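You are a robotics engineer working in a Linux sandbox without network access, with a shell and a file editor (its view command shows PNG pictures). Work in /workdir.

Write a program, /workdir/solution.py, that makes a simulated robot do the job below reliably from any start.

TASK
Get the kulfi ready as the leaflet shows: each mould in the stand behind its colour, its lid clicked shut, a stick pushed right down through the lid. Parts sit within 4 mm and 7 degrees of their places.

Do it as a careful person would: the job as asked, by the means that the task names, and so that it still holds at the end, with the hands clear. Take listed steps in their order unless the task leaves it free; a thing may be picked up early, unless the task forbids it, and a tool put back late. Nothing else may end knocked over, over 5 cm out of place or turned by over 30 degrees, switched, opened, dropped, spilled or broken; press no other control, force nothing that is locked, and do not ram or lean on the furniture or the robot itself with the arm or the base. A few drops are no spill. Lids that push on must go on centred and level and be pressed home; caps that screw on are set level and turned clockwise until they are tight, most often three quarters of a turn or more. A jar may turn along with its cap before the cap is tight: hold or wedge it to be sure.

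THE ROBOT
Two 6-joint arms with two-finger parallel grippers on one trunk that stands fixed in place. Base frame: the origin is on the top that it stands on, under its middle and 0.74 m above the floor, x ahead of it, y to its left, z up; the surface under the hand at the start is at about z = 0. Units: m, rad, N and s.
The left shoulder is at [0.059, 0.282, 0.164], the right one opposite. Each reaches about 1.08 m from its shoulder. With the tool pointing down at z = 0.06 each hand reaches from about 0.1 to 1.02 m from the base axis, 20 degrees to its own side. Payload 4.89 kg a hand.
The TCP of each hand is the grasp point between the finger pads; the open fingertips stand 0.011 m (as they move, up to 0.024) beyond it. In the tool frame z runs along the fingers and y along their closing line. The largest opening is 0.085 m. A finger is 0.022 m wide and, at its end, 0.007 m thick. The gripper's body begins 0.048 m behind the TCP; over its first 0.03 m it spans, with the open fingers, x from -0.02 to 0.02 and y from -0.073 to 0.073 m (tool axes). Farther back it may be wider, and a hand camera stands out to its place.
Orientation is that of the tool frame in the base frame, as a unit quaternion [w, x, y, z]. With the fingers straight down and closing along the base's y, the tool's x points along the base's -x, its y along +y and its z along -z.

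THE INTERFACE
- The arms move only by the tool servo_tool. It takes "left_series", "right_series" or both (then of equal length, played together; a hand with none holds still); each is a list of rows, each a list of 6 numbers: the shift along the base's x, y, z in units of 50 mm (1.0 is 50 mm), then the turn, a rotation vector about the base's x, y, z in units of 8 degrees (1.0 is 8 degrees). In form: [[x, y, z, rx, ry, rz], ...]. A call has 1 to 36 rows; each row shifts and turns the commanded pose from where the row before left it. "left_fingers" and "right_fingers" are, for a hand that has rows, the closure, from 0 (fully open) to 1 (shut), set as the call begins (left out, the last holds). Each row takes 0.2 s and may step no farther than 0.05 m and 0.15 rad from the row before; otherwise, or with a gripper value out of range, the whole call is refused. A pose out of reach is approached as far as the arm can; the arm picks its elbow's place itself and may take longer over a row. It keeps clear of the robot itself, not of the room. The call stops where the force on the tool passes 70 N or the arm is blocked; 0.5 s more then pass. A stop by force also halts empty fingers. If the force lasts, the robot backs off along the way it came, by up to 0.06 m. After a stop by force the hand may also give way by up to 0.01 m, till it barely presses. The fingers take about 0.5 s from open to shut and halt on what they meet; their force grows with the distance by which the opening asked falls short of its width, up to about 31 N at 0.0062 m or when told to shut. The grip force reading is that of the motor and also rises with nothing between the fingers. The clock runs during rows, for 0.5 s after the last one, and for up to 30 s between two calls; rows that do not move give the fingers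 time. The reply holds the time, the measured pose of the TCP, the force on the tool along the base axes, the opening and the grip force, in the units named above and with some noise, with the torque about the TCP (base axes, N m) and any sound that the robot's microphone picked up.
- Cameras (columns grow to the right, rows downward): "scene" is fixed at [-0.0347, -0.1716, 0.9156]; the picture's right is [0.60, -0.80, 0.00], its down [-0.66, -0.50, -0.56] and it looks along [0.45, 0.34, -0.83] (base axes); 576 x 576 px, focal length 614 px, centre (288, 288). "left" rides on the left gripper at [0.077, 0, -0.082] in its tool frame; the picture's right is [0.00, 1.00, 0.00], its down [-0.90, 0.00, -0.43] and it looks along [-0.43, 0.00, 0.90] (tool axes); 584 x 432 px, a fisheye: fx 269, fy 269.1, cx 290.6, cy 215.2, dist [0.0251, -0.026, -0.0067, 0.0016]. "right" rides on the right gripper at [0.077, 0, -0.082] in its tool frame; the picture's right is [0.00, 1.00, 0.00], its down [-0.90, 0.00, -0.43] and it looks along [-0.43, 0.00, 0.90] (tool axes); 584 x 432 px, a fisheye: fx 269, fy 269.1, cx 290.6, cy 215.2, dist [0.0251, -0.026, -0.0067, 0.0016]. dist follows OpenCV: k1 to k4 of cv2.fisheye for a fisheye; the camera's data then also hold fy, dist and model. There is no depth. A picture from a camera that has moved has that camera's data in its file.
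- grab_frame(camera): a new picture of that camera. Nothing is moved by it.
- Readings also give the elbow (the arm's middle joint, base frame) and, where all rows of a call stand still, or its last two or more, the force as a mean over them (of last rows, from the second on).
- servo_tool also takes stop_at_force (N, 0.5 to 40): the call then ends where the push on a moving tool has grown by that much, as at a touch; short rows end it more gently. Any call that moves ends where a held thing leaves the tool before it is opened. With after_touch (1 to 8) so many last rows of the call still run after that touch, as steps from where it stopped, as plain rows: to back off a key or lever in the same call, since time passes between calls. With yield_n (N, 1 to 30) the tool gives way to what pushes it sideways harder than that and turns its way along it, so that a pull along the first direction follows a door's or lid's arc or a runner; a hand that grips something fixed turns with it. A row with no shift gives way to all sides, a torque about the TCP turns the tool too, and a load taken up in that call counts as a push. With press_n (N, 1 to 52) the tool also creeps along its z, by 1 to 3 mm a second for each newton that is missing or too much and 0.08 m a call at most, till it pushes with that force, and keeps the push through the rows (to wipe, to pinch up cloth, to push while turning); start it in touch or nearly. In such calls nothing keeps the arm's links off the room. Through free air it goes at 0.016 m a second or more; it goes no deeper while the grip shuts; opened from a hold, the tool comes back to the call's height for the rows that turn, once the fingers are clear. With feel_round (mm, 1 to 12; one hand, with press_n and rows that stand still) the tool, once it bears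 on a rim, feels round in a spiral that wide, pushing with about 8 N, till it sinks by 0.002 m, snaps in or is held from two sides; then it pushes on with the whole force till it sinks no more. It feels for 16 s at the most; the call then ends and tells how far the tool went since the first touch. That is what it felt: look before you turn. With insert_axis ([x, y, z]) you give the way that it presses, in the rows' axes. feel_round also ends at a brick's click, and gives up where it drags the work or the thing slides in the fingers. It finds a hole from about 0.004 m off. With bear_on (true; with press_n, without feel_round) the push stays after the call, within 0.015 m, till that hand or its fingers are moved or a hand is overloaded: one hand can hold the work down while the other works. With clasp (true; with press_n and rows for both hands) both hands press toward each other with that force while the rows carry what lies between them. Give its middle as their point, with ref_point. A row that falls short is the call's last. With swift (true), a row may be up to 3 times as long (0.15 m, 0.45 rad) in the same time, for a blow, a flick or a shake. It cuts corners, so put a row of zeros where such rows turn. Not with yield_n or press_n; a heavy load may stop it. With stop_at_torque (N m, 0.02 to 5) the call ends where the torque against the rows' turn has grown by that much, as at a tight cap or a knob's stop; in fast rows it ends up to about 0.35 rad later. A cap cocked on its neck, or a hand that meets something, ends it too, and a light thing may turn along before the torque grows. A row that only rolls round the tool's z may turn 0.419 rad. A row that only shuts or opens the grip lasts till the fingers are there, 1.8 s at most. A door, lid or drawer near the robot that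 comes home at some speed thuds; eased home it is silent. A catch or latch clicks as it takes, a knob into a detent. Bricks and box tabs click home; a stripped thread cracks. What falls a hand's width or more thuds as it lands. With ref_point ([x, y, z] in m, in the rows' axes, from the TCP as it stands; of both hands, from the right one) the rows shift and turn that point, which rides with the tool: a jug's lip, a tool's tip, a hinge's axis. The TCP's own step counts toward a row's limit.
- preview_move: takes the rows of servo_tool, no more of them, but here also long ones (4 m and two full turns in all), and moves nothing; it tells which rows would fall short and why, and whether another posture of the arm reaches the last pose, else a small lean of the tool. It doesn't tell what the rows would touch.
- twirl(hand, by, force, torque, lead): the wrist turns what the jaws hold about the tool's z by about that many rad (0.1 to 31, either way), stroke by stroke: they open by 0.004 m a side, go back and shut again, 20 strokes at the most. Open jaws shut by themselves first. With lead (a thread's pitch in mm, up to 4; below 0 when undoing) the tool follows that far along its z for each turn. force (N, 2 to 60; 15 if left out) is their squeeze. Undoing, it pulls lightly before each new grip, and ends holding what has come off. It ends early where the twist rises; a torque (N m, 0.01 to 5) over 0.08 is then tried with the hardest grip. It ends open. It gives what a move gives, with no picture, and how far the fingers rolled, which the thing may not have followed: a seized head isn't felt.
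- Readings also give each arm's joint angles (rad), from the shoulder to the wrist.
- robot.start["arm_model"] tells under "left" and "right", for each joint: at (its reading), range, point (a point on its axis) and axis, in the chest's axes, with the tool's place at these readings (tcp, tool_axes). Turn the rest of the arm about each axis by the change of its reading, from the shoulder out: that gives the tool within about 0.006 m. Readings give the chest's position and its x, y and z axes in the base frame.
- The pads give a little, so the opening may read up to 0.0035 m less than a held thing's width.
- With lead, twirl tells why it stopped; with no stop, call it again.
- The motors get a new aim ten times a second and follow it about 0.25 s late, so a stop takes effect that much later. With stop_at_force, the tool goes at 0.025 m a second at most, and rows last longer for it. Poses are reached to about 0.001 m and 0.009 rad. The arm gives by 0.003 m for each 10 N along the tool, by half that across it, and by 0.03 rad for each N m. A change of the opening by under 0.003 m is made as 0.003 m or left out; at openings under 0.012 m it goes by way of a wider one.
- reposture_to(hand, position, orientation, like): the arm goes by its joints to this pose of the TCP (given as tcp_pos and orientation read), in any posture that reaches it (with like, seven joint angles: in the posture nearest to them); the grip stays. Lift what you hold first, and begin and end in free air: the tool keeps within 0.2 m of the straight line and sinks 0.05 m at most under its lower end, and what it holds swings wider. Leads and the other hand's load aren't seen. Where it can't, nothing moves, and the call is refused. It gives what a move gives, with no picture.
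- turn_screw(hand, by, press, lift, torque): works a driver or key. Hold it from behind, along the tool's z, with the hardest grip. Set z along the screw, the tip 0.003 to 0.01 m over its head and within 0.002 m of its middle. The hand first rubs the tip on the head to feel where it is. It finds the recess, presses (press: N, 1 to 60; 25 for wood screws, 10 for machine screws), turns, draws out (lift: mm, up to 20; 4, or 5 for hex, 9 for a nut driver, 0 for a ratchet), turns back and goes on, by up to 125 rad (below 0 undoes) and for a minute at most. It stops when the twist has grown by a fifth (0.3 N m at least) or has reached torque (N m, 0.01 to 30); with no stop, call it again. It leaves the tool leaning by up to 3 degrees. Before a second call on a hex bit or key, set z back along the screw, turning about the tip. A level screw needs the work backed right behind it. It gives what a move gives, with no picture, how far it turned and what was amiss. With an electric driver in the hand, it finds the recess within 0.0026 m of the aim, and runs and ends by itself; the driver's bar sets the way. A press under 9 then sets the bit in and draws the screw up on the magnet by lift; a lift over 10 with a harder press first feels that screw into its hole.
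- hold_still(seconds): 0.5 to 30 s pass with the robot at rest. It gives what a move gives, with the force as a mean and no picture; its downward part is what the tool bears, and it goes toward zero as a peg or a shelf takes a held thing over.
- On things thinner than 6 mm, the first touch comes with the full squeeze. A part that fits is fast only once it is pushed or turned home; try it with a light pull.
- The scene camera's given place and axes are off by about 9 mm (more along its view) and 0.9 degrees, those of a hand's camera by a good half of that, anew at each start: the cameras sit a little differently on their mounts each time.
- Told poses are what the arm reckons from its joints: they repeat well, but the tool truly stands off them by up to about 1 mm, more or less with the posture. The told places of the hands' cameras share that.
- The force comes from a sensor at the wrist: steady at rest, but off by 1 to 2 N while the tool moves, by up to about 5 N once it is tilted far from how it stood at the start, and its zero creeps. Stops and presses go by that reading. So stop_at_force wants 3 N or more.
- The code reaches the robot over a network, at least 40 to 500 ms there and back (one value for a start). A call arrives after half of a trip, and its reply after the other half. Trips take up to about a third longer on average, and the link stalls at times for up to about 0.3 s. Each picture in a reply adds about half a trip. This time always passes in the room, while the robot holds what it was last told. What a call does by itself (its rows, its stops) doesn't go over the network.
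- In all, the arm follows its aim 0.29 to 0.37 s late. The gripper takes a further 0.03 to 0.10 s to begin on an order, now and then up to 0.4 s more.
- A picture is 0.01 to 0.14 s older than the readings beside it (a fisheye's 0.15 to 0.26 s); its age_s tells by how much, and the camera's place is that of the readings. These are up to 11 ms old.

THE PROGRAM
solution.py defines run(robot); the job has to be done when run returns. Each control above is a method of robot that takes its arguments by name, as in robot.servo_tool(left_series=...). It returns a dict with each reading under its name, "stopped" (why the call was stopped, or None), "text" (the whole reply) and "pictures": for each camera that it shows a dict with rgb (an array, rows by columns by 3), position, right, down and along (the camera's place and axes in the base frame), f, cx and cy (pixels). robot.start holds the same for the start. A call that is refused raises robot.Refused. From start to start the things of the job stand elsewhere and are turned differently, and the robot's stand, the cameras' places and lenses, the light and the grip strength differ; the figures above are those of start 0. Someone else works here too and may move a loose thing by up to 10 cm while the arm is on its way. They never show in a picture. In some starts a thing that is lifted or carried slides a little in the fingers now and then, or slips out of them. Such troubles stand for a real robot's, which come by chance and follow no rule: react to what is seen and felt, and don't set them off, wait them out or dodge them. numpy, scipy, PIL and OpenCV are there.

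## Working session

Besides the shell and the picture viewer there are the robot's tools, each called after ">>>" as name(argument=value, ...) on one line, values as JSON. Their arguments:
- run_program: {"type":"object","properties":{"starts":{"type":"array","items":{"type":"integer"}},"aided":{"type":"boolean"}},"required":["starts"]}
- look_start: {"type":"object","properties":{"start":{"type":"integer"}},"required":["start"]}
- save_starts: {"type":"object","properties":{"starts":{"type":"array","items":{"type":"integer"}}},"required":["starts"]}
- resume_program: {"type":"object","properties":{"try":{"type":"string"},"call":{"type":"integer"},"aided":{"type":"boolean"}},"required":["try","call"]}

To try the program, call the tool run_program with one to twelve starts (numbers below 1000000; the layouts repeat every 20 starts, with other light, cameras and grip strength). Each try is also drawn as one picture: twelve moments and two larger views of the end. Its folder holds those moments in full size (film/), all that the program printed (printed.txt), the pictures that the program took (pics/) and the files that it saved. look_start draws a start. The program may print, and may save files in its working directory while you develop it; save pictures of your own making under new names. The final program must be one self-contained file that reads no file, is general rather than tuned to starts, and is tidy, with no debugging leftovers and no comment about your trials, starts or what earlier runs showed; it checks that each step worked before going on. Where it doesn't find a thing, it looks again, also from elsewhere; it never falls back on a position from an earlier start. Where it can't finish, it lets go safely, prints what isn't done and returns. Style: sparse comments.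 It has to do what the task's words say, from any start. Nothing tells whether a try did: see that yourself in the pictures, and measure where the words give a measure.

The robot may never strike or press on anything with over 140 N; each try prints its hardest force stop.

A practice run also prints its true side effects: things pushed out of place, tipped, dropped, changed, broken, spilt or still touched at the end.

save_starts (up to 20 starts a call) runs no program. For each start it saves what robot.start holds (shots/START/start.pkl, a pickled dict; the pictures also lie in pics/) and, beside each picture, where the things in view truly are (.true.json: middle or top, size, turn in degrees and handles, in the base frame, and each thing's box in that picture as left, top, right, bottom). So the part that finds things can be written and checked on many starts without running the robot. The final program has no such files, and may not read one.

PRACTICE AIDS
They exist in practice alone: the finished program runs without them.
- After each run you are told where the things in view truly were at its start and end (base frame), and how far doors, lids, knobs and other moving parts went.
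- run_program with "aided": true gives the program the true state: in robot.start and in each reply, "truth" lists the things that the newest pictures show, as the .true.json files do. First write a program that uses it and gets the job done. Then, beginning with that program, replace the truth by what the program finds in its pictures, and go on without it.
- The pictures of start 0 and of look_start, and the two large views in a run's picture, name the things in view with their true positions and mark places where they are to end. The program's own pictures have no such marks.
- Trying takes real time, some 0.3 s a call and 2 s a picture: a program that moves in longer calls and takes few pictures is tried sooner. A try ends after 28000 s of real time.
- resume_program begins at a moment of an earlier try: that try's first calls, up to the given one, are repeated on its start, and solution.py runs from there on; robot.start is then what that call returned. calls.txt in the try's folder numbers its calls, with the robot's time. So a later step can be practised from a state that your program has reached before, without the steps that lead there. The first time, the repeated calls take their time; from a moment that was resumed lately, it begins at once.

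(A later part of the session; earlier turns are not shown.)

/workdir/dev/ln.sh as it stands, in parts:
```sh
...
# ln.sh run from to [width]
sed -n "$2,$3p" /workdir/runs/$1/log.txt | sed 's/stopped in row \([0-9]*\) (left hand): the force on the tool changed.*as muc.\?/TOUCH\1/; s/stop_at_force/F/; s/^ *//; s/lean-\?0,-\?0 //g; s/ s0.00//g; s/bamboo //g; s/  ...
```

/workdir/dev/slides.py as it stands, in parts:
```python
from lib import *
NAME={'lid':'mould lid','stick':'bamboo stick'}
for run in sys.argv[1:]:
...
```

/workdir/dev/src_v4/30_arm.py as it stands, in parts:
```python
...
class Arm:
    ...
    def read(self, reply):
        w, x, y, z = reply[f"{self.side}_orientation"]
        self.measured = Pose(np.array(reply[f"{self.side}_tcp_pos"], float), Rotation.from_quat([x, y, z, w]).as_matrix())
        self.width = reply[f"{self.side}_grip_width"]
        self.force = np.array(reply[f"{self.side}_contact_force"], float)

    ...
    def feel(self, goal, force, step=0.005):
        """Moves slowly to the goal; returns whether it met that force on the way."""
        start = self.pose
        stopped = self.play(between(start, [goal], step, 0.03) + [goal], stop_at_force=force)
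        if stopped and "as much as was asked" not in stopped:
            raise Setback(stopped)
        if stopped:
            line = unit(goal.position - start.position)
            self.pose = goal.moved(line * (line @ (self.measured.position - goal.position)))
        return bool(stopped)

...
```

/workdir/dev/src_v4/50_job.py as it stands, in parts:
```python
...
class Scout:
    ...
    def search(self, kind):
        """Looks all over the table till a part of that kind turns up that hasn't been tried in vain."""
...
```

```bash
cd /workdir && dev/tr.sh 018_start67 170 | awk '$1>575' | grep -v "^[0-9]* LOOK" | head -150
```

```text
581 find_parts  -> [lid[(492.9 98.1 43.4) t85/-2 s0.46]] 7.4s
584 fit [[V82, V83, V84], lid[(279.8 132.2 85.0) L]] -> lid[(279.7 131.0 85.0) L s0.61]
585 fit [[V82, V83, V84], lid[(285.2 60.4 85.0) L]] -> lid[(285.2 61.1 85.0) L s0.72]
586 fit [[V82, V83, V84], lid[(354.5 137.9 85.0) L]] -> lid[(354.4 137.0 85.0) L s0.59]
587 fit [[V82, V83, V84], lid[(360.0 66.1 85.0) L]] -> lid[(360.3 65.7 85.0) L s0.73]
588 fit [[V82, V83, V84], lid[(429.3 143.6 85.0) L]] -> lid[(430.1 143.9 85.0) L s0.64]
589 fit [[V82, V83, V84], pink[(434.8 71.8 82.0) L]] -> pink[(436.6 71.5 82.0) L s0.54]
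591 == ADVANCE call 459 ('pink', 1) 333331  [12, 12, 12, 7, 12]
593 plan_grasp [lid[(492.9 98.1 43.4) t85/-2 s0.46]] -> None
594 >> survey [(486.6 98.3 42.9)] call 459
604 find_parts  -> [lid[(492.8 98.0 44.1) t85/-1 s0.46]] 7.0s
605 find_parts  -> [stick[(430.4 -61.1 119.0) L s0.33]] 4.1s
607 fit [[V85, V86, V87], lid[(279.8 132.1 85.0) L]] -> lid[(279.9 131.3 85.0) L s0.66]
608 fit [[V85, V86, V87], lid[(285.2 60.3 85.0) L]] -> lid[(285.0 61.1 85.0) L s0.73]
609 fit [[V85, V86, V87], lid[(354.6 137.7 85.0) L]] -> lid[(354.5 137.2 85.0) L s0.65]
610 fit [[V85, V86, V87], lid[(360.0 65.9 85.0) L]] -> lid[(359.9 65.7 85.0) L s0.74]
611 fit [[V85, V86, V87], lid[(429.4 143.4 85.0) L]] -> lid[(430.1 144.1 85.0) L s0.66]
612 fit [[V85, V86, V87], pink[(434.8 71.6 82.0) L]] -> pink[(436.5 71.3 82.0) L s0.54]
615 !!! no lid can be gripped
618 >> survey [(486.8 98.6 200.0)] call 469
628 find_parts  -> [lid[(492.8 98.3 44.1) t86/-1 s0.47]] 7.0s
631 fit [[V88, V89, V90], lid[(279.7 132.0 85.0) L]] -> lid[(279.9 131.5 85.0) L s0.65]
632 fit [[V88, V89, V90], lid[(285.2 60.2 85.0) L]] -> lid[(285.1 61.1 85.0) L s0.73]
633 fit [[V88, V89, V90], lid[(354.5 137.7 85.0) L]] -> lid[(354.4 137.2 85.0) L s0.63]
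634 fit [[V88, V89, V90], lid[(360.0 65.9 85.0) L]] -> lid[(360.0 65.6 85.0) L s0.74]
635 fit [[V88, V89, V90], lid[(429.3 143.4 85.0) L]] -> lid[(430.0 144.1 85.0) L s0.67]
636 fit [[V88, V89, V90], pink[(434.8 71.6 82.0) L]] -> pink[(436.5 71.4 82.0) L s0.54]
638 == ADVANCE call 478 ('pink', 1) 333331  [12, 12, 12, 6, 12]
639 >> search [lid] call 478
640 >> survey [(320.0 200.0 0.0)] call 478
653 fit [[V91, V92, V93], lid[(280.7 133.3 85.0) L]] -> lid[(279.9 132.3 85.0) L s0.53]
654 fit [[V91, V92, V93], lid[(285.7 61.5 85.0) L]] -> lid[(284.5 61.2 85.0) L s0.70]
655 fit [[V91, V92, V93], lid[(355.6 138.5 85.0) L]] -> lid[(354.0 136.7 85.0) L s0.56]
656 fit [[V91, V92, V93], lid[(360.5 66.6 85.0) L]] -> lid[(360.1 65.3 85.0) L s0.65]
657 fit [[V91, V92, V93], lid[(430.4 143.6 85.0) L]] -> lid[(430.2 143.6 85.0) L s0.64]
660 plan_grasp [lid[(492.8 98.3 44.1) t86/-1 s0.47]] -> None
661 >> survey [(486.5 98.4 43.6)] call 487
671 find_parts  -> [lid[(493.2 98.2 44.5) t87/-2 s0.47]] 7.1s
674 fit [[V94, V95, V96], lid[(279.6 132.2 85.0) L]] -> lid[(279.8 131.6 85.0) L s0.68]
675 fit [[V94, V95, V96], lid[(285.0 60.4 85.0) L]] -> lid[(285.0 61.3 85.0) L s0.73]
676 fit [[V94, V95, V96], lid[(354.4 137.8 85.0) L]] -> lid[(354.4 137.1 85.0) L s0.66]
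677 fit [[V94, V95, V96], lid[(359.8 66.0 85.0) L]] -> lid[(360.0 65.7 85.0) L s0.74]
678 fit [[V94, V95, V96], lid[(429.2 143.4 85.0) L]] -> lid[(429.9 144.1 85.0) L s0.67]
679 fit [[V94, V95, V96], pink[(434.6 71.7 82.0) L]] -> pink[(436.1 72.7 82.0) L s0.55]
682 !!! no lid can be gripped
685 >> survey [(486.3 98.4 200.1)] call 497
695 find_parts  -> [lid[(492.7 98.7 43.7) t86/-0 s0.46]] 7.5s
698 fit [[V97, V98, V99], lid[(279.5 131.9 85.0) L]] -> lid[(279.9 131.3 85.0) L s0.68]
699 fit [[V97, V98, V99], lid[(285.0 60.2 85.0) L]] -> lid[(285.7 61.3 85.0) L s0.73]
700 fit [[V97, V98, V99], lid[(354.3 137.7 85.0) L]] -> lid[(354.7 137.1 85.0) L s0.65]
701 fit [[V97, V98, V99], lid[(359.8 65.9 85.0) L]] -> lid[(360.2 65.5 85.0) L s0.74]
702 fit [[V97, V98, V99], lid[(429.0 143.4 85.0) L]] -> lid[(427.4 143.8 85.0) L s0.53]
703 fit [[V97, V98, V99], pink[(434.6 71.6 82.0) L]] -> pink[(436.2 70.9 82.0) L s0.54]
705 == ADVANCE call 506 ('pink', 1) 333331  [12, 12, 12, 5, 12]
707 plan_grasp [lid[(492.7 98.7 43.7) t86/-0 s0.46]] -> None
708 >> survey [(486.4 98.7 43.3)] call 506
718 find_parts  -> [lid[(492.9 98.6 42.3) t86/-1 s0.46]] 6.5s
721 fit [[V100, V101, V102], lid[(279.8 131.9 85.0) L]] -> lid[(280.1 131.4 85.0) L s0.68]
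722 fit [[V100, V101, V102], lid[(285.3 60.1 85.0) L]] -> lid[(285.6 61.4 85.0) L s0.73]
723 fit [[V100, V101, V102], lid[(354.6 137.6 85.0) L]] -> lid[(354.6 136.9 85.0) L s0.66]
724 fit [[V100, V101, V102], lid[(360.1 65.9 85.0) L]] -> lid[(360.2 65.6 85.0) L s0.74]
725 fit [[V100, V101, V102], lid[(429.3 143.4 85.0) L]] -> lid[(428.1 143.8 85.0) L s0.62]
726 fit [[V100, V101, V102], pink[(434.8 71.6 82.0) L]] -> pink[(436.6 71.3 82.0) L s0.54]
729 !!! no lid can be gripped
732 >> survey [(486.8 98.8 200.2)] call 516
742 find_parts  -> [lid[(492.6 98.2 43.9) t86/1 s0.46]] 5.0s
745 fit [[V103, V104, V105], lid[(279.7 131.9 85.0) L]] -> lid[(279.9 131.4 85.0) L s0.68]
746 fit [[V103, V104, V105], lid[(285.3 60.1 85.0) L]] -> lid[(285.2 61.4 85.0) L s0.73]
747 fit [[V103, V104, V105], lid[(354.5 137.7 85.0) L]] -> lid[(354.5 137.1 85.0) L s0.66]
748 fit [[V103, V104, V105], lid[(360.0 65.9 85.0) L]] -> lid[(360.1 65.5 85.0) L s0.75]
749 fit [[V103, V104, V105], lid[(429.3 143.5 85.0) L]] -> lid[(430.1 144.1 85.0) L s0.54]
750 fit [[V103, V104, V105], pink[(434.8 71.7 82.0) L]] -> pink[(436.2 71.0 82.0) L s0.55]
752 == ADVANCE call 525 ('pink', 1) 333331  [12, 12, 12, 4, 12]
754 plan_grasp [lid[(492.6 98.2 43.9) t86/1 s0.46]] -> None
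755 >> survey [(486.3 98.1 43.5)] call 525
765 find_parts  -> [lid[(492.6 98.1 44.0) t86/0 s0.47]] 7.5s
768 fit [[V106, V107, V108], lid[(279.6 131.9 85.0) L]] -> lid[(279.9 131.4 85.0) L s0.69]
769 fit [[V106, V107, V108], lid[(285.1 60.1 85.0) L]] -> lid[(285.3 61.3 85.0) L s0.74]
770 fit [[V106, V107, V108], lid[(354.4 137.6 85.0) L]] -> lid[(354.5 137.1 85.0) L s0.66]
771 fit [[V106, V107, V108], lid[(359.9 65.8 85.0) L]] -> lid[(360.0 65.5 85.0) L s0.74]
772 fit [[V106, V107, V108], lid[(429.1 143.4 85.0) L]] -> lid[(430.1 144.2 85.0) L s0.54]
773 fit [[V106, V107, V108], pink[(434.7 71.6 82.0) L]] -> pink[(436.2 70.9 82.0) L s0.56]
776 !!! no lid can be gripped
779 >> survey [(486.0 98.1 200.3)] call 535
789 find_parts  -> [lid[(492.8 98.0 44.8) t86/0 s0.47]] 8.2s
792 fit [[V109, V110, V111], lid[(279.5 132.0 85.0) L]] -> lid[(280.3 131.1 85.0) L s0.68]
793 fit [[V109, V110, V111], lid[(285.1 60.2 85.0) L]] -> lid[(285.6 61.2 85.0) L s0.73]
794 fit [[V109, V110, V111], lid[(354.3 137.8 85.0) L]] -> lid[(354.6 136.8 85.0) L s0.65]
795 fit [[V109, V110, V111], lid[(359.9 66.0 85.0) L]] -> lid[(360.3 65.4 85.0) L s0.74]
796 fit [[V109, V110, V111], lid[(429.1 143.6 85.0) L]] -> lid[(430.1 143.9 85.0) L s0.66]
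797 fit [[V109, V110, V111], pink[(434.7 71.8 82.0) L]] -> pink[(436.2 72.9 82.0) L s0.54]
799 == ADVANCE call 544 ('pink', 1) 333331  [12, 12, 12, 3, 12]
801 plan_grasp [lid[(492.8 98.0 44.8) t86/0 s0.47]] -> None
802 >> survey [(486.5 97.9 44.3)] call 544
812 find_parts  -> [lid[(493.0 98.2 42.5) t86/-1 s0.47]] 8.2s
813 find_parts  -> [stick[(433.5 -79.0 119.0) L s0.43]] 4.6s
815 fit [[V112, V113, V114], lid[(279.8 131.9 85.0) L]] -> lid[(280.2 131.0 85.0) L s0.67]
816 fit [[V112, V113, V114], lid[(285.4 60.1 85.0) L]] -> lid[(285.5 61.1 85.0) L s0.73]
817 fit [[V112, V113, V114], lid[(354.6 137.7 85.0) L]] -> lid[(354.7 137.2 85.0) L s0.65]
818 fit [[V112, V113, V114], lid[(360.2 65.9 85.0) L]] -> lid[(360.4 65.6 85.0) L s0.74]
819 fit [[V112, V113, V114], lid[(429.4 143.5 85.0) L]] -> lid[(430.1 143.8 85.0) L s0.66]
820 fit [[V112, V113, V114], pink[(435.0 71.8 82.0) L]] -> pink[(436.7 71.3 82.0) L s0.53]
823 !!! no lid can be gripped
827 >> survey [(486.7 97.8 250.2)] call 555
837 find_parts  -> [lid[(492.7 97.9 45.1) t86/-1 s0.46]] 8.0s
838 find_parts  -> [stick[(433.8 -75.2 119.0) L s0.36]] 4.2s
840 fit [[V115, V116, V117], lid[(279.4 132.0 85.0) L]] -> lid[(280.0 131.4 85.0) L s0.68]
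841 fit [[V115, V116, V117], lid[(285.0 60.2 85.0) L]] -> lid[(285.3 61.2 85.0) L s0.73]
842 fit [[V115, V116, V117], lid[(354.1 137.8 85.0) L]] -> lid[(354.5 136.9 85.0) L s0.65]
843 fit [[V115, V116, V117], lid[(359.8 66.1 85.0) L]] -> lid[(360.3 65.7 85.0) L s0.74]
844 fit [[V115, V116, V117], lid[(428.9 143.7 85.0) L]] -> lid[(430.1 144.0 85.0) L s0.65]
845 fit [[V115, V116, V117], pink[(434.5 71.9 82.0) L]] -> pink[(436.3 72.5 82.0) L s0.55]
847 == ADVANCE call 564 ('pink', 1) 333331  [12, 12, 12, 2, 12]
849 plan_grasp [lid[(492.7 97.9 45.1) t86/-1 s0.46]] -> None
850 >> survey [(486.4 98.0 44.7)] call 564
860 find_parts  -> [lid[(492.6 97.9 44.8) t85/-1 s0.46]] 7.2s
863 fit [[V118, V119, V120], lid[(279.6 132.1 85.0) L]] -> lid[(280.0 131.4 85.0) L s0.67]
864 fit [[V118, V119, V120], lid[(285.2 60.3 85.0) L]] -> lid[(285.2 61.1 85.0) L s0.73]
865 fit [[V118, V119, V120], lid[(354.4 137.9 85.0) L]] -> lid[(354.3 136.9 85.0) L s0.66]
866 fit [[V118, V119, V120], lid[(359.9 66.1 85.0) L]] -> lid[(360.3 65.6 85.0) L s0.74]
867 fit [[V118, V119, V120], lid[(429.1 143.7 85.0) L]] -> lid[(430.1 144.1 85.0) L s0.65]
868 fit [[V118, V119, V120], pink[(434.7 71.9 82.0) L]] -> pink[(435.8 72.5 82.0) L s0.55]
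871 !!! no lid can be gripped
874 >> survey [(486.5 98.0 200.0)] call 574
884 find_parts  -> [lid[(492.8 98.4 42.6) t86/-0 s0.47]] 7.7s
887 fit [[V121, V122, V123], lid[(279.4 132.0 85.0) L]] -> lid[(280.2 131.3 85.0) L s0.68]
888 fit [[V121, V122, V123], lid[(285.0 60.2 85.0) L]] -> lid[(285.3 61.2 85.0) L s0.74]
889 fit [[V121, V122, V123], lid[(354.2 137.9 85.0) L]] -> lid[(354.4 136.8 85.0) L s0.65]
890 fit [[V121, V122, V123], lid[(359.8 66.1 85.0) L]] -> lid[(360.1 65.7 85.0) L s0.74]
891 fit [[V121, V122, V123], lid[(428.9 143.7 85.0) L]] -> lid[(430.1 144.0 85.0) L s0.65]
892 fit [[V121, V122, V123], pink[(434.5 71.9 82.0) L]] -> pink[(436.4 71.3 82.0) L s0.53]
894 == ADVANCE call 583 ('pink', 1) 333331  [12, 12, 12, 1, 12]
896 plan_grasp [lid[(492.8 98.4 42.6) t86/-0 s0.47]] -> None
897 >> survey [(486.5 98.4 42.2)] call 583
907 find_parts  -> [lid[(493.1 98.0 43.3) t87/-1 s0.47]] 7.4s
908 find_parts  -> [stick[(433.5 -77.4 119.0) L s0.34]] 3.9s
910 fit [[V124, V125, V126], lid[(279.6 131.9 85.0) L]] -> lid[(280.3 131.3 85.0) L s0.65]
911 fit [[V124, V125, V126], lid[(285.1 60.1 85.0) L]] -> lid[(285.4 60.9 85.0) L s0.73]
912 fit [[V124, V125, V126], lid[(354.4 137.6 85.0) L]] -> lid[(354.7 136.7 85.0) L s0.61]
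913 fit [[V124, V125, V126], lid[(359.9 65.8 85.0) L]] -> lid[(360.2 65.3 85.0) L s0.74]
914 fit [[V124, V125, V126], lid[(429.2 143.3 85.0) L]] -> lid[(430.2 143.9 85.0) L s0.65]
915 fit [[V124, V125, V126], pink[(434.7 71.6 82.0) L]] -> pink[(436.4 71.2 82.0) L s0.53]
918 !!! no lid can be gripped
921 >> survey [(486.5 98.1 200.1)] call 593
931 find_parts  -> [lid[(492.7 98.3 43.3) t86/-0 s0.46]] 7.1s
932 find_parts  -> [stick[(434.0 -82.9 119.0) L s0.33]] 3.7s
934 fit [[V127, V128, V129], lid[(279.7 132.0 85.0) L]] -> lid[(280.4 131.7 85.0) L s0.67]
935 fit [[V127, V128, V129], lid[(285.3 60.2 85.0) L]] -> lid[(285.7 61.4 85.0) L s0.73]
936 fit [[V127, V128, V129], lid[(354.5 137.9 85.0) L]] -> lid[(354.4 137.2 85.0) L s0.66]
937 fit [[V127, V128, V129], lid[(360.1 66.1 85.0) L]] -> lid[(360.4 65.5 85.0) L s0.74]Traceback (most recent call last):
  File "<stdin>", line 20, in <module>
BrokenPipeError: [Errno 32] Broken pipe
```

```bash
cd /workdir && cat > dev/tr.sh <<'E'
#!/bin/sh
# tr.sh run [width] [from] [to]: log round troubles, without plain moves
python3 - "$@" <<'P'
import sys,re
a=sys.argv+[None]*4
L=open('/workdir/runs/%s/log.txt'%a[1]).read().split('\n')
w=int(a[2] or 200); lo=int(a[3] or 0); hi=int(a[4] or 1e9)
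blocks=[];cur=[]
for i,l in enumerate(L):
    if l.startswith('== ADV'): blocks.append(cur);cur=[]
    cur.append((i+1,l))
blocks.append(cur)
out=[]
for b in blocks:
    t='\n'.join(l for _,l in b)
    if re.search(r'!!|find_parts|put_down|has_slid .*-> True|Traceback',t):
        insurvey=False
        for i,l in b:
            l=l.strip()
            if l.startswith('>> survey'): insurvey=True; continue
            if l.startswith('survey  ->'): insurvey=False; l='   '+l
            elif insurvey and re.match(r'LOOK|fit ',l): continue
            if not lo<=i<=hi: continue
            if l.startswith('#') and not re.search(r'stopped|thud|snap|press_n',l): continue
            if re.match(r'preview|find_parts  -> \[\]|fit_stand|!! |>> back_off|>> fetch|>> pick|stick_end|>> check_slots|text|find_standing',l): continue
            l=re.sub(r'stopped in row (\d+) \(left hand\): the force on the tool changed.*as muc.?',r'TOUCH\1',l)
            for x,c in (('stop_at_force','F'),(' s0.00',''),('bamboo ',''),('held None',''),('mould lid','lid'),(' mould',''),('stopped in row','STOP'),(' (left hand): the held thing left the tool',' LOST')): l=l.replace(x,c)
            l=re.sub(r'lean-?0,-?0 ','',l)
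            if l.startswith('LOOK'): l=l.split(' | ')[0]
            out.append('%d %s'%(i,l[:w]))
try: print('\n'.join(out))
except BrokenPipeError: pass
P
E
dev/tr.sh 018_start67 170 940 | head -120
```

```text
940    survey  -> [V127, V128, V129] 11.8s
983 == ADVANCE call 633 ('orange', 1) 335331  [12, 12, 12, 0, 12]
985 plan_grasp [stick[(432.0 -115.3 119.0) L s0.66]] -> G[P[(432.0 -115.3 107.2) tw-45] lean0 d12 gap25]
988 LOOK V136 P[(432.7 -115.2 151.3) tw12]  stick [0.435, -0.115, 0.064] t4 z[0.009, 0.119]
990 LOOK V137 P[(432.5 -115.2 151.2) tw-45]  stick [0.435, -0.115, 0.064] t4 z[0.009, 0.119]
991 fit [[V136, V137], stick[(432.0 -115.3 119.0) L s0.66]] -> stick[(436.5 -116.7 119.0) L s0.65]
994 LOOK V138 P[(436.4 -116.9 106.5) tw-45]  stick [0.435, -0.115, 0.064] t4 z[0.009, 0.119]
995 fit [[V136, V137, V138], stick[(436.5 -116.7 119.0) L s0.65]] -> stick[(436.5 -116.7 119.0) L s0.64]
998 plan_placing [[orange, 1]] -> [P[(360.2 66.1 217.5) tw-0], P[(360.2 66.1 145.5) tw-0]]
1000 !!! INJECT DROP stick stick[(436.1 -116.6 194.5) t0/135]
1003 !!! injected drop of stick
1015 find_parts  -> [stick[(430.9 -225.1 119.0) L s0.71], stick[(428.4 -259.0 119.0) L s0.70], stick[(435.5 -152.8 123.5) t3/-21 s0.72], stick[(431.8 -187.2 134.4) t2/112 s0.7
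1016    survey  -> [V139, V140, V141] 11.6s
1059 == ADVANCE call 693 ('green', 1) 535331  [12, 12, 12, 0, 12]
1061 plan_grasp [stick[(428.4 -259.0 119.0) L s0.70]] -> G[P[(428.4 -259.0 107.2) tw0] lean0 d12 gap25]
1064 LOOK V148 P[(429.8 -259.1 150.7) tw-57]  stick [0.43, -0.257, 0.064] t0 z[0.009, 0.119]
1066 LOOK V149 P[(428.3 -258.7 150.8) tw-0]  stick [0.43, -0.257, 0.064] t0 z[0.009, 0.119]
1067 fit [[V148, V149], stick[(428.4 -259.0 119.0) L s0.70]] -> stick[(430.6 -257.0 119.0) L s0.72]
1070 LOOK V150 P[(431.0 -257.3 106.7) tw-0]  stick [0.43, -0.257, 0.064] t0 z[0.009, 0.119]
1071 fit [[V148, V149, V150], stick[(430.6 -257.0 119.0) L s0.72]] -> stick[(430.6 -257.0 119.0) L s0.74]
1074 plan_placing [[green, 1]] -> [P[(285.6 60.2 217.9) tw-0], P[(285.6 60.2 145.9) tw-0]]
1076 !!! INJECT DROP stick stick[(317.2 -9.4 229.4) t0/135]
1077 #710 t1220 rows2  -> (286.6 61.2 217.9) w12.7 g0 F[0.1, -0.2, 0.0]  thud
1079 !!! injected drop of stick
1094 find_parts  -> [stick[(327.2 35.3 67.7) t53/82 s0.58], stick[(431.9 -105.4 124.1) t7/95 s0.34]] 4.3s
1101    survey  -> [V151, V152, V153] 5.5s
1102 == ADVANCE call 722 ('pink', 0) 535331  [12, 12, 12, 0, 11]
1104 plan_grasp [stick[(327.2 35.3 67.7) t53/82 s0.58]] -> G[P[(316.2 -42.8 26.7) lean36,-5 tw-98] lean90 d12 gap25]
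1112 find_parts  -> [stick[(328.0 38.9 68.0) t51/83 s0.53]] 0.9s
1113    survey  -> [V154, V155, V156] 1.1s
1114 plan_grasp [stick[(328.0 38.9 68.0) t51/83 s0.53]] -> G[P[(318.3 -36.7 23.9) lean24,-3 tw-97] lean105 d12 gap25]
1117 LOOK V157 P[(315.6 -53.0 109.9) lean23,-3 tw-97]  stick [0.322, -0.005, 0.035] t52 z[-0.001, 0.071]
1118 fit_freely [[V154, V155, V156, V157], stick[(317.1 -45.9 -1.3) t129/-97 s0.53]] -> stick[(316.9 -45.8 -0.3) t129/-97 s0.53]
1120 #739 t1262 rows17 {'F': 5} -> (318.6 -36.8 26.5) w24.8 g1 F[0.8, 1.0, -0.6] TOUCH17
1122 LOOK V158 P[(319.1 -36.6 26.9) lean24,-3 tw-97]  stick [0.322, -0.005, 0.035] t52 z[-0.001, 0.071]
1123 fit_freely [[V154, V155, V156, V157, V158], stick[(316.9 -45.8 -0.3) t129/-97 s0.53]] -> stick[(317.0 -46.6 0.9) t129/-97 s0.51]
1126 plan_placing [[pink, 0]] -> None
1127 plan_placing [[orange, 1]] -> None
1128 plan_placing [[green, 1]] -> None
1129 >> put_down [] call 743
1130 plan_grasp [stick[(355.0 -80.0 11.5) t90/0]] -> G[P[(256.8 -80.0 34.4) lean0,-45 tw-180] lean45 d12 gap25]
1132 #748 t1277 rows22 {'F': 4} -> (330.9 -81.3 35.5) w5.3 g33 F[-0.3, 0.9, 0.8] TOUCH20
1135 == ADVANCE call 750 ('pink', 0) 535331  [12, 12, 12, 0, 10]
1137 plan_grasp [stick[(355.0 -80.0 11.5) t90/0]] -> G[P[(256.8 -80.0 34.4) lean0,-45 tw-180] lean45 d12 gap25]
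1145 find_parts  -> [stick[(356.3 -83.9 12.8) t91/-1 s0.80]] 0.9s
1146    survey  -> [V159, V160, V161] 1.0s
1147 plan_grasp [stick[(356.3 -83.9 12.8) t91/-1 s0.80]] -> G[P[(258.1 -82.8 35.8) lean-0,-44 tw-181] lean45 d12 gap25]
1151 LOOK V162 P[(256.9 -85.5 65.3) lean-1,-44 tw-181]  stick [0.301, -0.083, 0.012] t90 z[0.008, 0.015]
1152 fit_freely [[V159, V160, V161, V162], stick[(246.3 -82.7 14.2) t89/179 s0.80]] -> stick[(246.3 -82.8 14.0) t89/179 s0.80]
1155 LOOK V163 P[(258.5 -82.5 36.3) lean-1,-44 tw-181]  stick [0.301, -0.083, 0.012] t90 z[0.008, 0.015]
1156 fit_freely [[V159, V160, V161, V162, V163], stick[(246.3 -82.8 14.0) t89/179 s0.80]] -> stick[(246.0 -82.9 13.8) t89/180 s0.79]
1160 !!! the fingers didn't shut on the stick
1172 find_parts  -> [stick[(433.3 -115.2 119.0) L s0.78], stick[(432.9 -150.4 119.0) L s0.73], stick[(432.5 -186.9 119.0) L s0.65], stick[(246.9 -89.7 12.1) t90/179 s0.69]] 5.
1173    survey  -> [V164, V165, V166] 5.8s
1259 == ADVANCE call 844 ('pink', 0) 555531  [12, 12, 12, 0, 12]
1261 plan_grasp [stick[(432.5 -186.9 119.0) L s0.65]] -> G[P[(432.5 -186.9 107.2) tw0] lean0 d12 gap25]
1264 LOOK V179 P[(432.1 -187.2 151.3) tw-57]  stick [0.431, -0.184, 0.064] t0 z[0.009, 0.119]
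1266 LOOK V180 P[(432.1 -187.2 151.4) tw-0]  stick [0.431, -0.184, 0.064] t0 z[0.009, 0.119]
1267 fit [[V179, V180], stick[(432.5 -186.9 119.0) L s0.65]] -> stick[(430.9 -184.7 119.0) L s0.68]
1270 LOOK V181 P[(430.7 -185.5 107.0) tw0]  stick [0.431, -0.184, 0.064] t0 z[0.009, 0.119]
1271 fit [[V179, V180, V181], stick[(430.9 -184.7 119.0) L s0.68]] -> stick[(430.7 -184.6 119.0) L s0.71]
1274 plan_placing [[pink, 0]] -> [P[(429.3 143.0 218.1) tw-0], P[(429.3 143.0 146.1) tw-0]]
1276 !!! INJECT DROP stick stick[(430.2 -111.4 230.0) t0/-90]
1279 !!! injected drop of stick
1291 find_parts  -> [stick[(245.3 -90.0 10.0) t92/180 s0.63]] 3.6s
1292    survey  -> [V182, V183, V184] 9.6s
1293 == ADVANCE call 873 ('pink', 0) 555531  [12, 12, 12, 0, 11]
1295 plan_grasp [stick[(245.3 -90.0 10.0) t92/180 s0.63]] -> G[P[(343.3 -90.6 34.6) lean0,28 tw-0] lean60 d12 gap25]
1303 find_parts  -> [stick[(245.5 -89.4 13.4) t90/180 s0.80]] 1.0s
1304    survey  -> [V185, V186, V187] 1.1s
1305 plan_grasp [stick[(245.5 -89.4 13.4) t90/180 s0.80]] -> G[P[(343.6 -90.2 37.9) lean0,30 tw-0] lean60 d12 gap25]
1308 LOOK V188 P[(354.5 -90.7 67.6) lean0,30 tw-1]  stick [0.301, -0.089, 0.012] t90 z[0.008, 0.015]
1309 fit_freely [[V185, V186, V187, V188], stick[(355.5 -90.2 13.9) t90/-0 s0.80]] -> stick[(356.1 -90.0 13.8) t90/-0 s0.80]
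1312 LOOK V189 P[(344.8 -90.4 37.4) lean0,30 tw-1]  stick [0.301, -0.089, 0.012] t90 z[0.008, 0.015]
1313 fit_freely [[V185, V186, V187, V188, V189], stick[(356.1 -90.0 13.8) t90/-0 s0.80]] -> stick[(356.1 -90.6 14.4) t89/-0 s0.80]
1317 !!! the fingers didn't shut on the stick
1329 find_parts  -> [stick[(243.9 -95.0 12.1) t89/178 s0.75]] 3.6s
1330    survey  -> [V190, V191, V192] 8.1s
1331 == ADVANCE call 903 ('pink', 0) 555531  [12, 12, 12, 0, 10]
1333 plan_grasp [stick[(243.9 -95.0 12.1) t89/178 s0.75]] -> G[P[(342.0 -98.1 35.1) lean1,31 tw-2] lean60 d12 gap25]
1341 find_parts  -> [stick[(354.9 -97.2 13.4) t90/-1 s0.80]] 0.9s
1342    survey  -> [V193, V194, V195] 1.0s
1343 plan_grasp [stick[(354.9 -97.2 13.4) t90/-1 s0.80]] -> G[P[(343.0 -96.9 37.4) lean1,30 tw-1] lean60 d12 gap25]
1346 LOOK V196 P[(354.4 -96.7 67.3) lean1,30 tw-1]  stick [0.301, -0.096, 0.012] t90 z[0.008, 0.015]
1347 fit_freely [[V193, V194, V195, V196], stick[(354.9 -97.2 13.4) t90/-1 s0.80]] -> stick[(355.0 -97.7 15.0) t89/-2 s0.80]
1350 LOOK V197 P[(342.9 -97.8 37.2) lean1,28 tw-2]  stick [0.301, -0.096, 0.012] t90 z[0.008, 0.015]
1351 fit_freely [[V193, V194, V195, V196, V197], stick[(355.0 -97.7 15.0) t89/-2 s0.80]] -> stick[(355.0 -97.7 15.0) t89/-2 s0.80]
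1354 plan_placing [[pink, 0]] -> [P[(407.6 148.9 218.5) lean-16,-58 tw-15], P[(407.6 148.9 146.5) lean-16,-58 tw-15]]
1356 LOOK V198 P[(407.7 148.9 219.0) lean-16,-58 tw-15] held stick[(-21.1 0.0 13.8) t120/180] stick [0.431, 0.143, 0.176] t179 z[0.121, 0.231]
1357 >> set_stick [[pink, 0], V198, P[(407.6 148.9 146.5) lean-16,-58 tw-15]] call 927
1358 fit [[V198], lid[(429.3 143.0 85.0) L]] -> lid[(429.3 142.9 85.0) L]
1359 lid_hole [V198, (429.3 142.9 85.0)] -> None
1361 !!! the lid isn't where it was
1383    survey  -> [V199, V200, V201] 12.4s
1384 == ADVANCE call 937 ('pink', 0) 555531 held stick[(-21.1 0.0 13.8) t120/180] [12, 12, 12, 0, 9]
1385 plan_placing [[pink, 0]] -> [P[(408.0 149.3 218.5) lean-16,-58 tw-15], P[(408.0 149.3 146.5) lean-16,-58 tw-15]]
1387 LOOK V202 P[(406.9 149.0 218.1) lean-15,-58 tw-15] held stick[(-21.1 0.0 13.8) t120/180] stick [0.43, 0.143, 0.175] t179 z[0.12, 0.23]
1388 >> set_stick [[pink, 0], V202, P[(408.0 149.3 146.5) lean-16,-58 tw-15]] call 941
1389 fit [[V202], lid[(429.8 143.5 85.0) L]] -> lid[(429.8 143.3 85.0) L]
1390 lid_hole [V202, (429.8 143.3 85.0)] -> None
1392 !!! the lid isn't where it was
1414    survey  -> [V203, V204, V205] 9.3s
1415 == ADVANCE call 951 ('pink', 0) 555531 held stick[(-21.1 0.0 13.8) t120/180] [12, 12, 12, 0, 8]
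1416 plan_placing [[pink, 0]] -> [P[(407.9 149.1 218.5) lean-16,-58 tw-15], P[(407.9 149.1 146.5) lean-16,-58 tw-15]]
1418 LOOK V206 P[(407.6 148.2 218.6) lean-16,-58 tw-15] held stick[(-21.1 0.0 13.8) t120/180] stick [0.431, 0.142, 0.175] t179 z[0.12, 0.231]
1419 >> set_stick [[pink, 0], V206, P[(407.9 149.1 146.5) lean-16,-58 tw-15]] call 955
1420 fit [[V206], lid[(429.6 143.3 85.0) L]] -> lid[(429.6 143.1 85.0) L]
1421 lid_hole [V206, (429.6 143.1 85.0)] -> None
1423 !!! the lid isn't where it was
1445    survey  -> [V207, V208, V209] 9.2s
1446 == ADVANCE call 965 ('pink', 0) 555531 held stick[(-21.1 0.0 13.8) t120/180] [12, 12, 12, 0, 7]
1447 plan_placing [[pink, 0]] -> [P[(407.8 149.1 218.5) lean-16,-58 tw-15], P[(407.8 149.1 146.5) lean-16,-58 tw-15]]
1449 LOOK V210 P[(407.0 149.0 218.4) lean-16,-58 tw-15] held stick[(-21.1 0.0 13.8) t120/180] stick [0.431, 0.142, 0.176] t179 z[0.121, 0.231]
1450 >> set_stick [[pink, 0], V210, P[(407.8 149.1 146.5) lean-16,-58 tw-15]] call 969
1451 fit [[V210], lid[(429.5 143.2 85.0) L]] -> lid[(429.5 143.1 85.0) L]
1452 lid_hole [V210, (429.5 143.1 85.0)] -> None
1454 !!! the lid isn't where it was
1476    survey  -> [V211, V212, V213] 9.8s
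1477 == ADVANCE call 979 ('pink', 0) 555531 held stick[(-21.1 0.0 13.8) t120/180] [12, 12, 12, 0, 6]
1478 plan_placing [[pink, 0]] -> [P[(407.7 149.3 218.5) lean-16,-58 tw-15], P[(407.7 149.3 146.5) lean-16,-58 tw-15]]
```

```bash
cd /workdir && cat dev/sv.py && python3 dev/sv.py 018_start67 2 f 198 163 189 197 && sed -n 1156,1160p runs/018_start67/log.txt | cut -c1-200; sed -n 1312,1317p runs/018_start67/log.txt | cut -c1-200;  sed -n 1349,1354p runs/018_start67/log.txt | cut -c1-200
```

```text
from lib import *
# sv.py run cols mode ids...
S=load(sys.argv[1]); full=sys.argv[3]=='f'
cv2.imwrite('dev/m1.png',mont([tile(view(S,int(k)),s=1,box=(0,584,0,432)) if full else tile(view(S,int(k)),s=1.6) for k in sys.argv[4:]],int(sys.argv[2])))
    fit_freely [[V159, V160, V161, V162, V163], stick[(246.3 -82.8 14.0) t89/179 s0.80]] -> stick[(246.0 -82.9 13.8) t89/180 s0.79] 
      #770 t1310 rows2  -> (258.3 -82.9 38.7) w0.0 g26 F[-1.2, 1.9, 4.7]  
!! pick the fingers didn't shut on the stick
!! fetch the fingers didn't shut on the stick
!!! the fingers didn't shut on the stick
    LOOK V189 P[(344.8 -90.4 37.4) lean0,30 tw-1] held None bamboo stick [0.301, -0.089, 0.012] t90 z[0.008, 0.015] | orange mould [0.36, 0.066, 0.045] t0 z[0.008, 0.082]
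    fit_freely [[V185, V186, V187, V188, V189], stick[(356.1 -90.0 13.8) t90/-0 s0.80]] -> stick[(356.1 -90.6 14.4) t89/-0 s0.80] 
      #892 t1482 rows2  -> (345.4 -91.1 40.3) w0.0 g29 F[1.8, -1.1, 6.4]  
!! pick the fingers didn't shut on the stick
!! fetch the fingers didn't shut on the stick
!!! the fingers didn't shut on the stick
      #920 t1528 rows6 {'stop_at_force': 5} -> (342.9 -97.8 37.2) w24.8 g0 F[1.4, -0.5, -0.8]  
    LOOK V197 P[(342.9 -97.8 37.2) lean1,28 tw-2] held None bamboo stick [0.301, -0.096, 0.012] t90 z[0.008, 0.015] | orange mould [0.36, 0.066, 0.045] t0 z[0.008, 0.082]
    fit_freely [[V193, V194, V195, V196, V197], stick[(355.0 -97.7 15.0) t89/-2 s0.80]] -> stick[(355.0 -97.7 15.0) t89/-2 s0.80] 
      #922 t1529 rows2  -> (343.0 -97.8 37.2) w5.3 g34 F[1.4, -0.2, -0.8]  
      #923 t1531 rows6  -> (343.3 -98.0 77.0) w5.3 g33 F[1.2, -0.7, -1.2]  
    plan_placing [[pink, 0]] -> [P[(407.6 148.9 218.5) lean-16,-58 tw-15], P[(407.6 148.9 146.5) lean-16,-58 tw-15]] 
```

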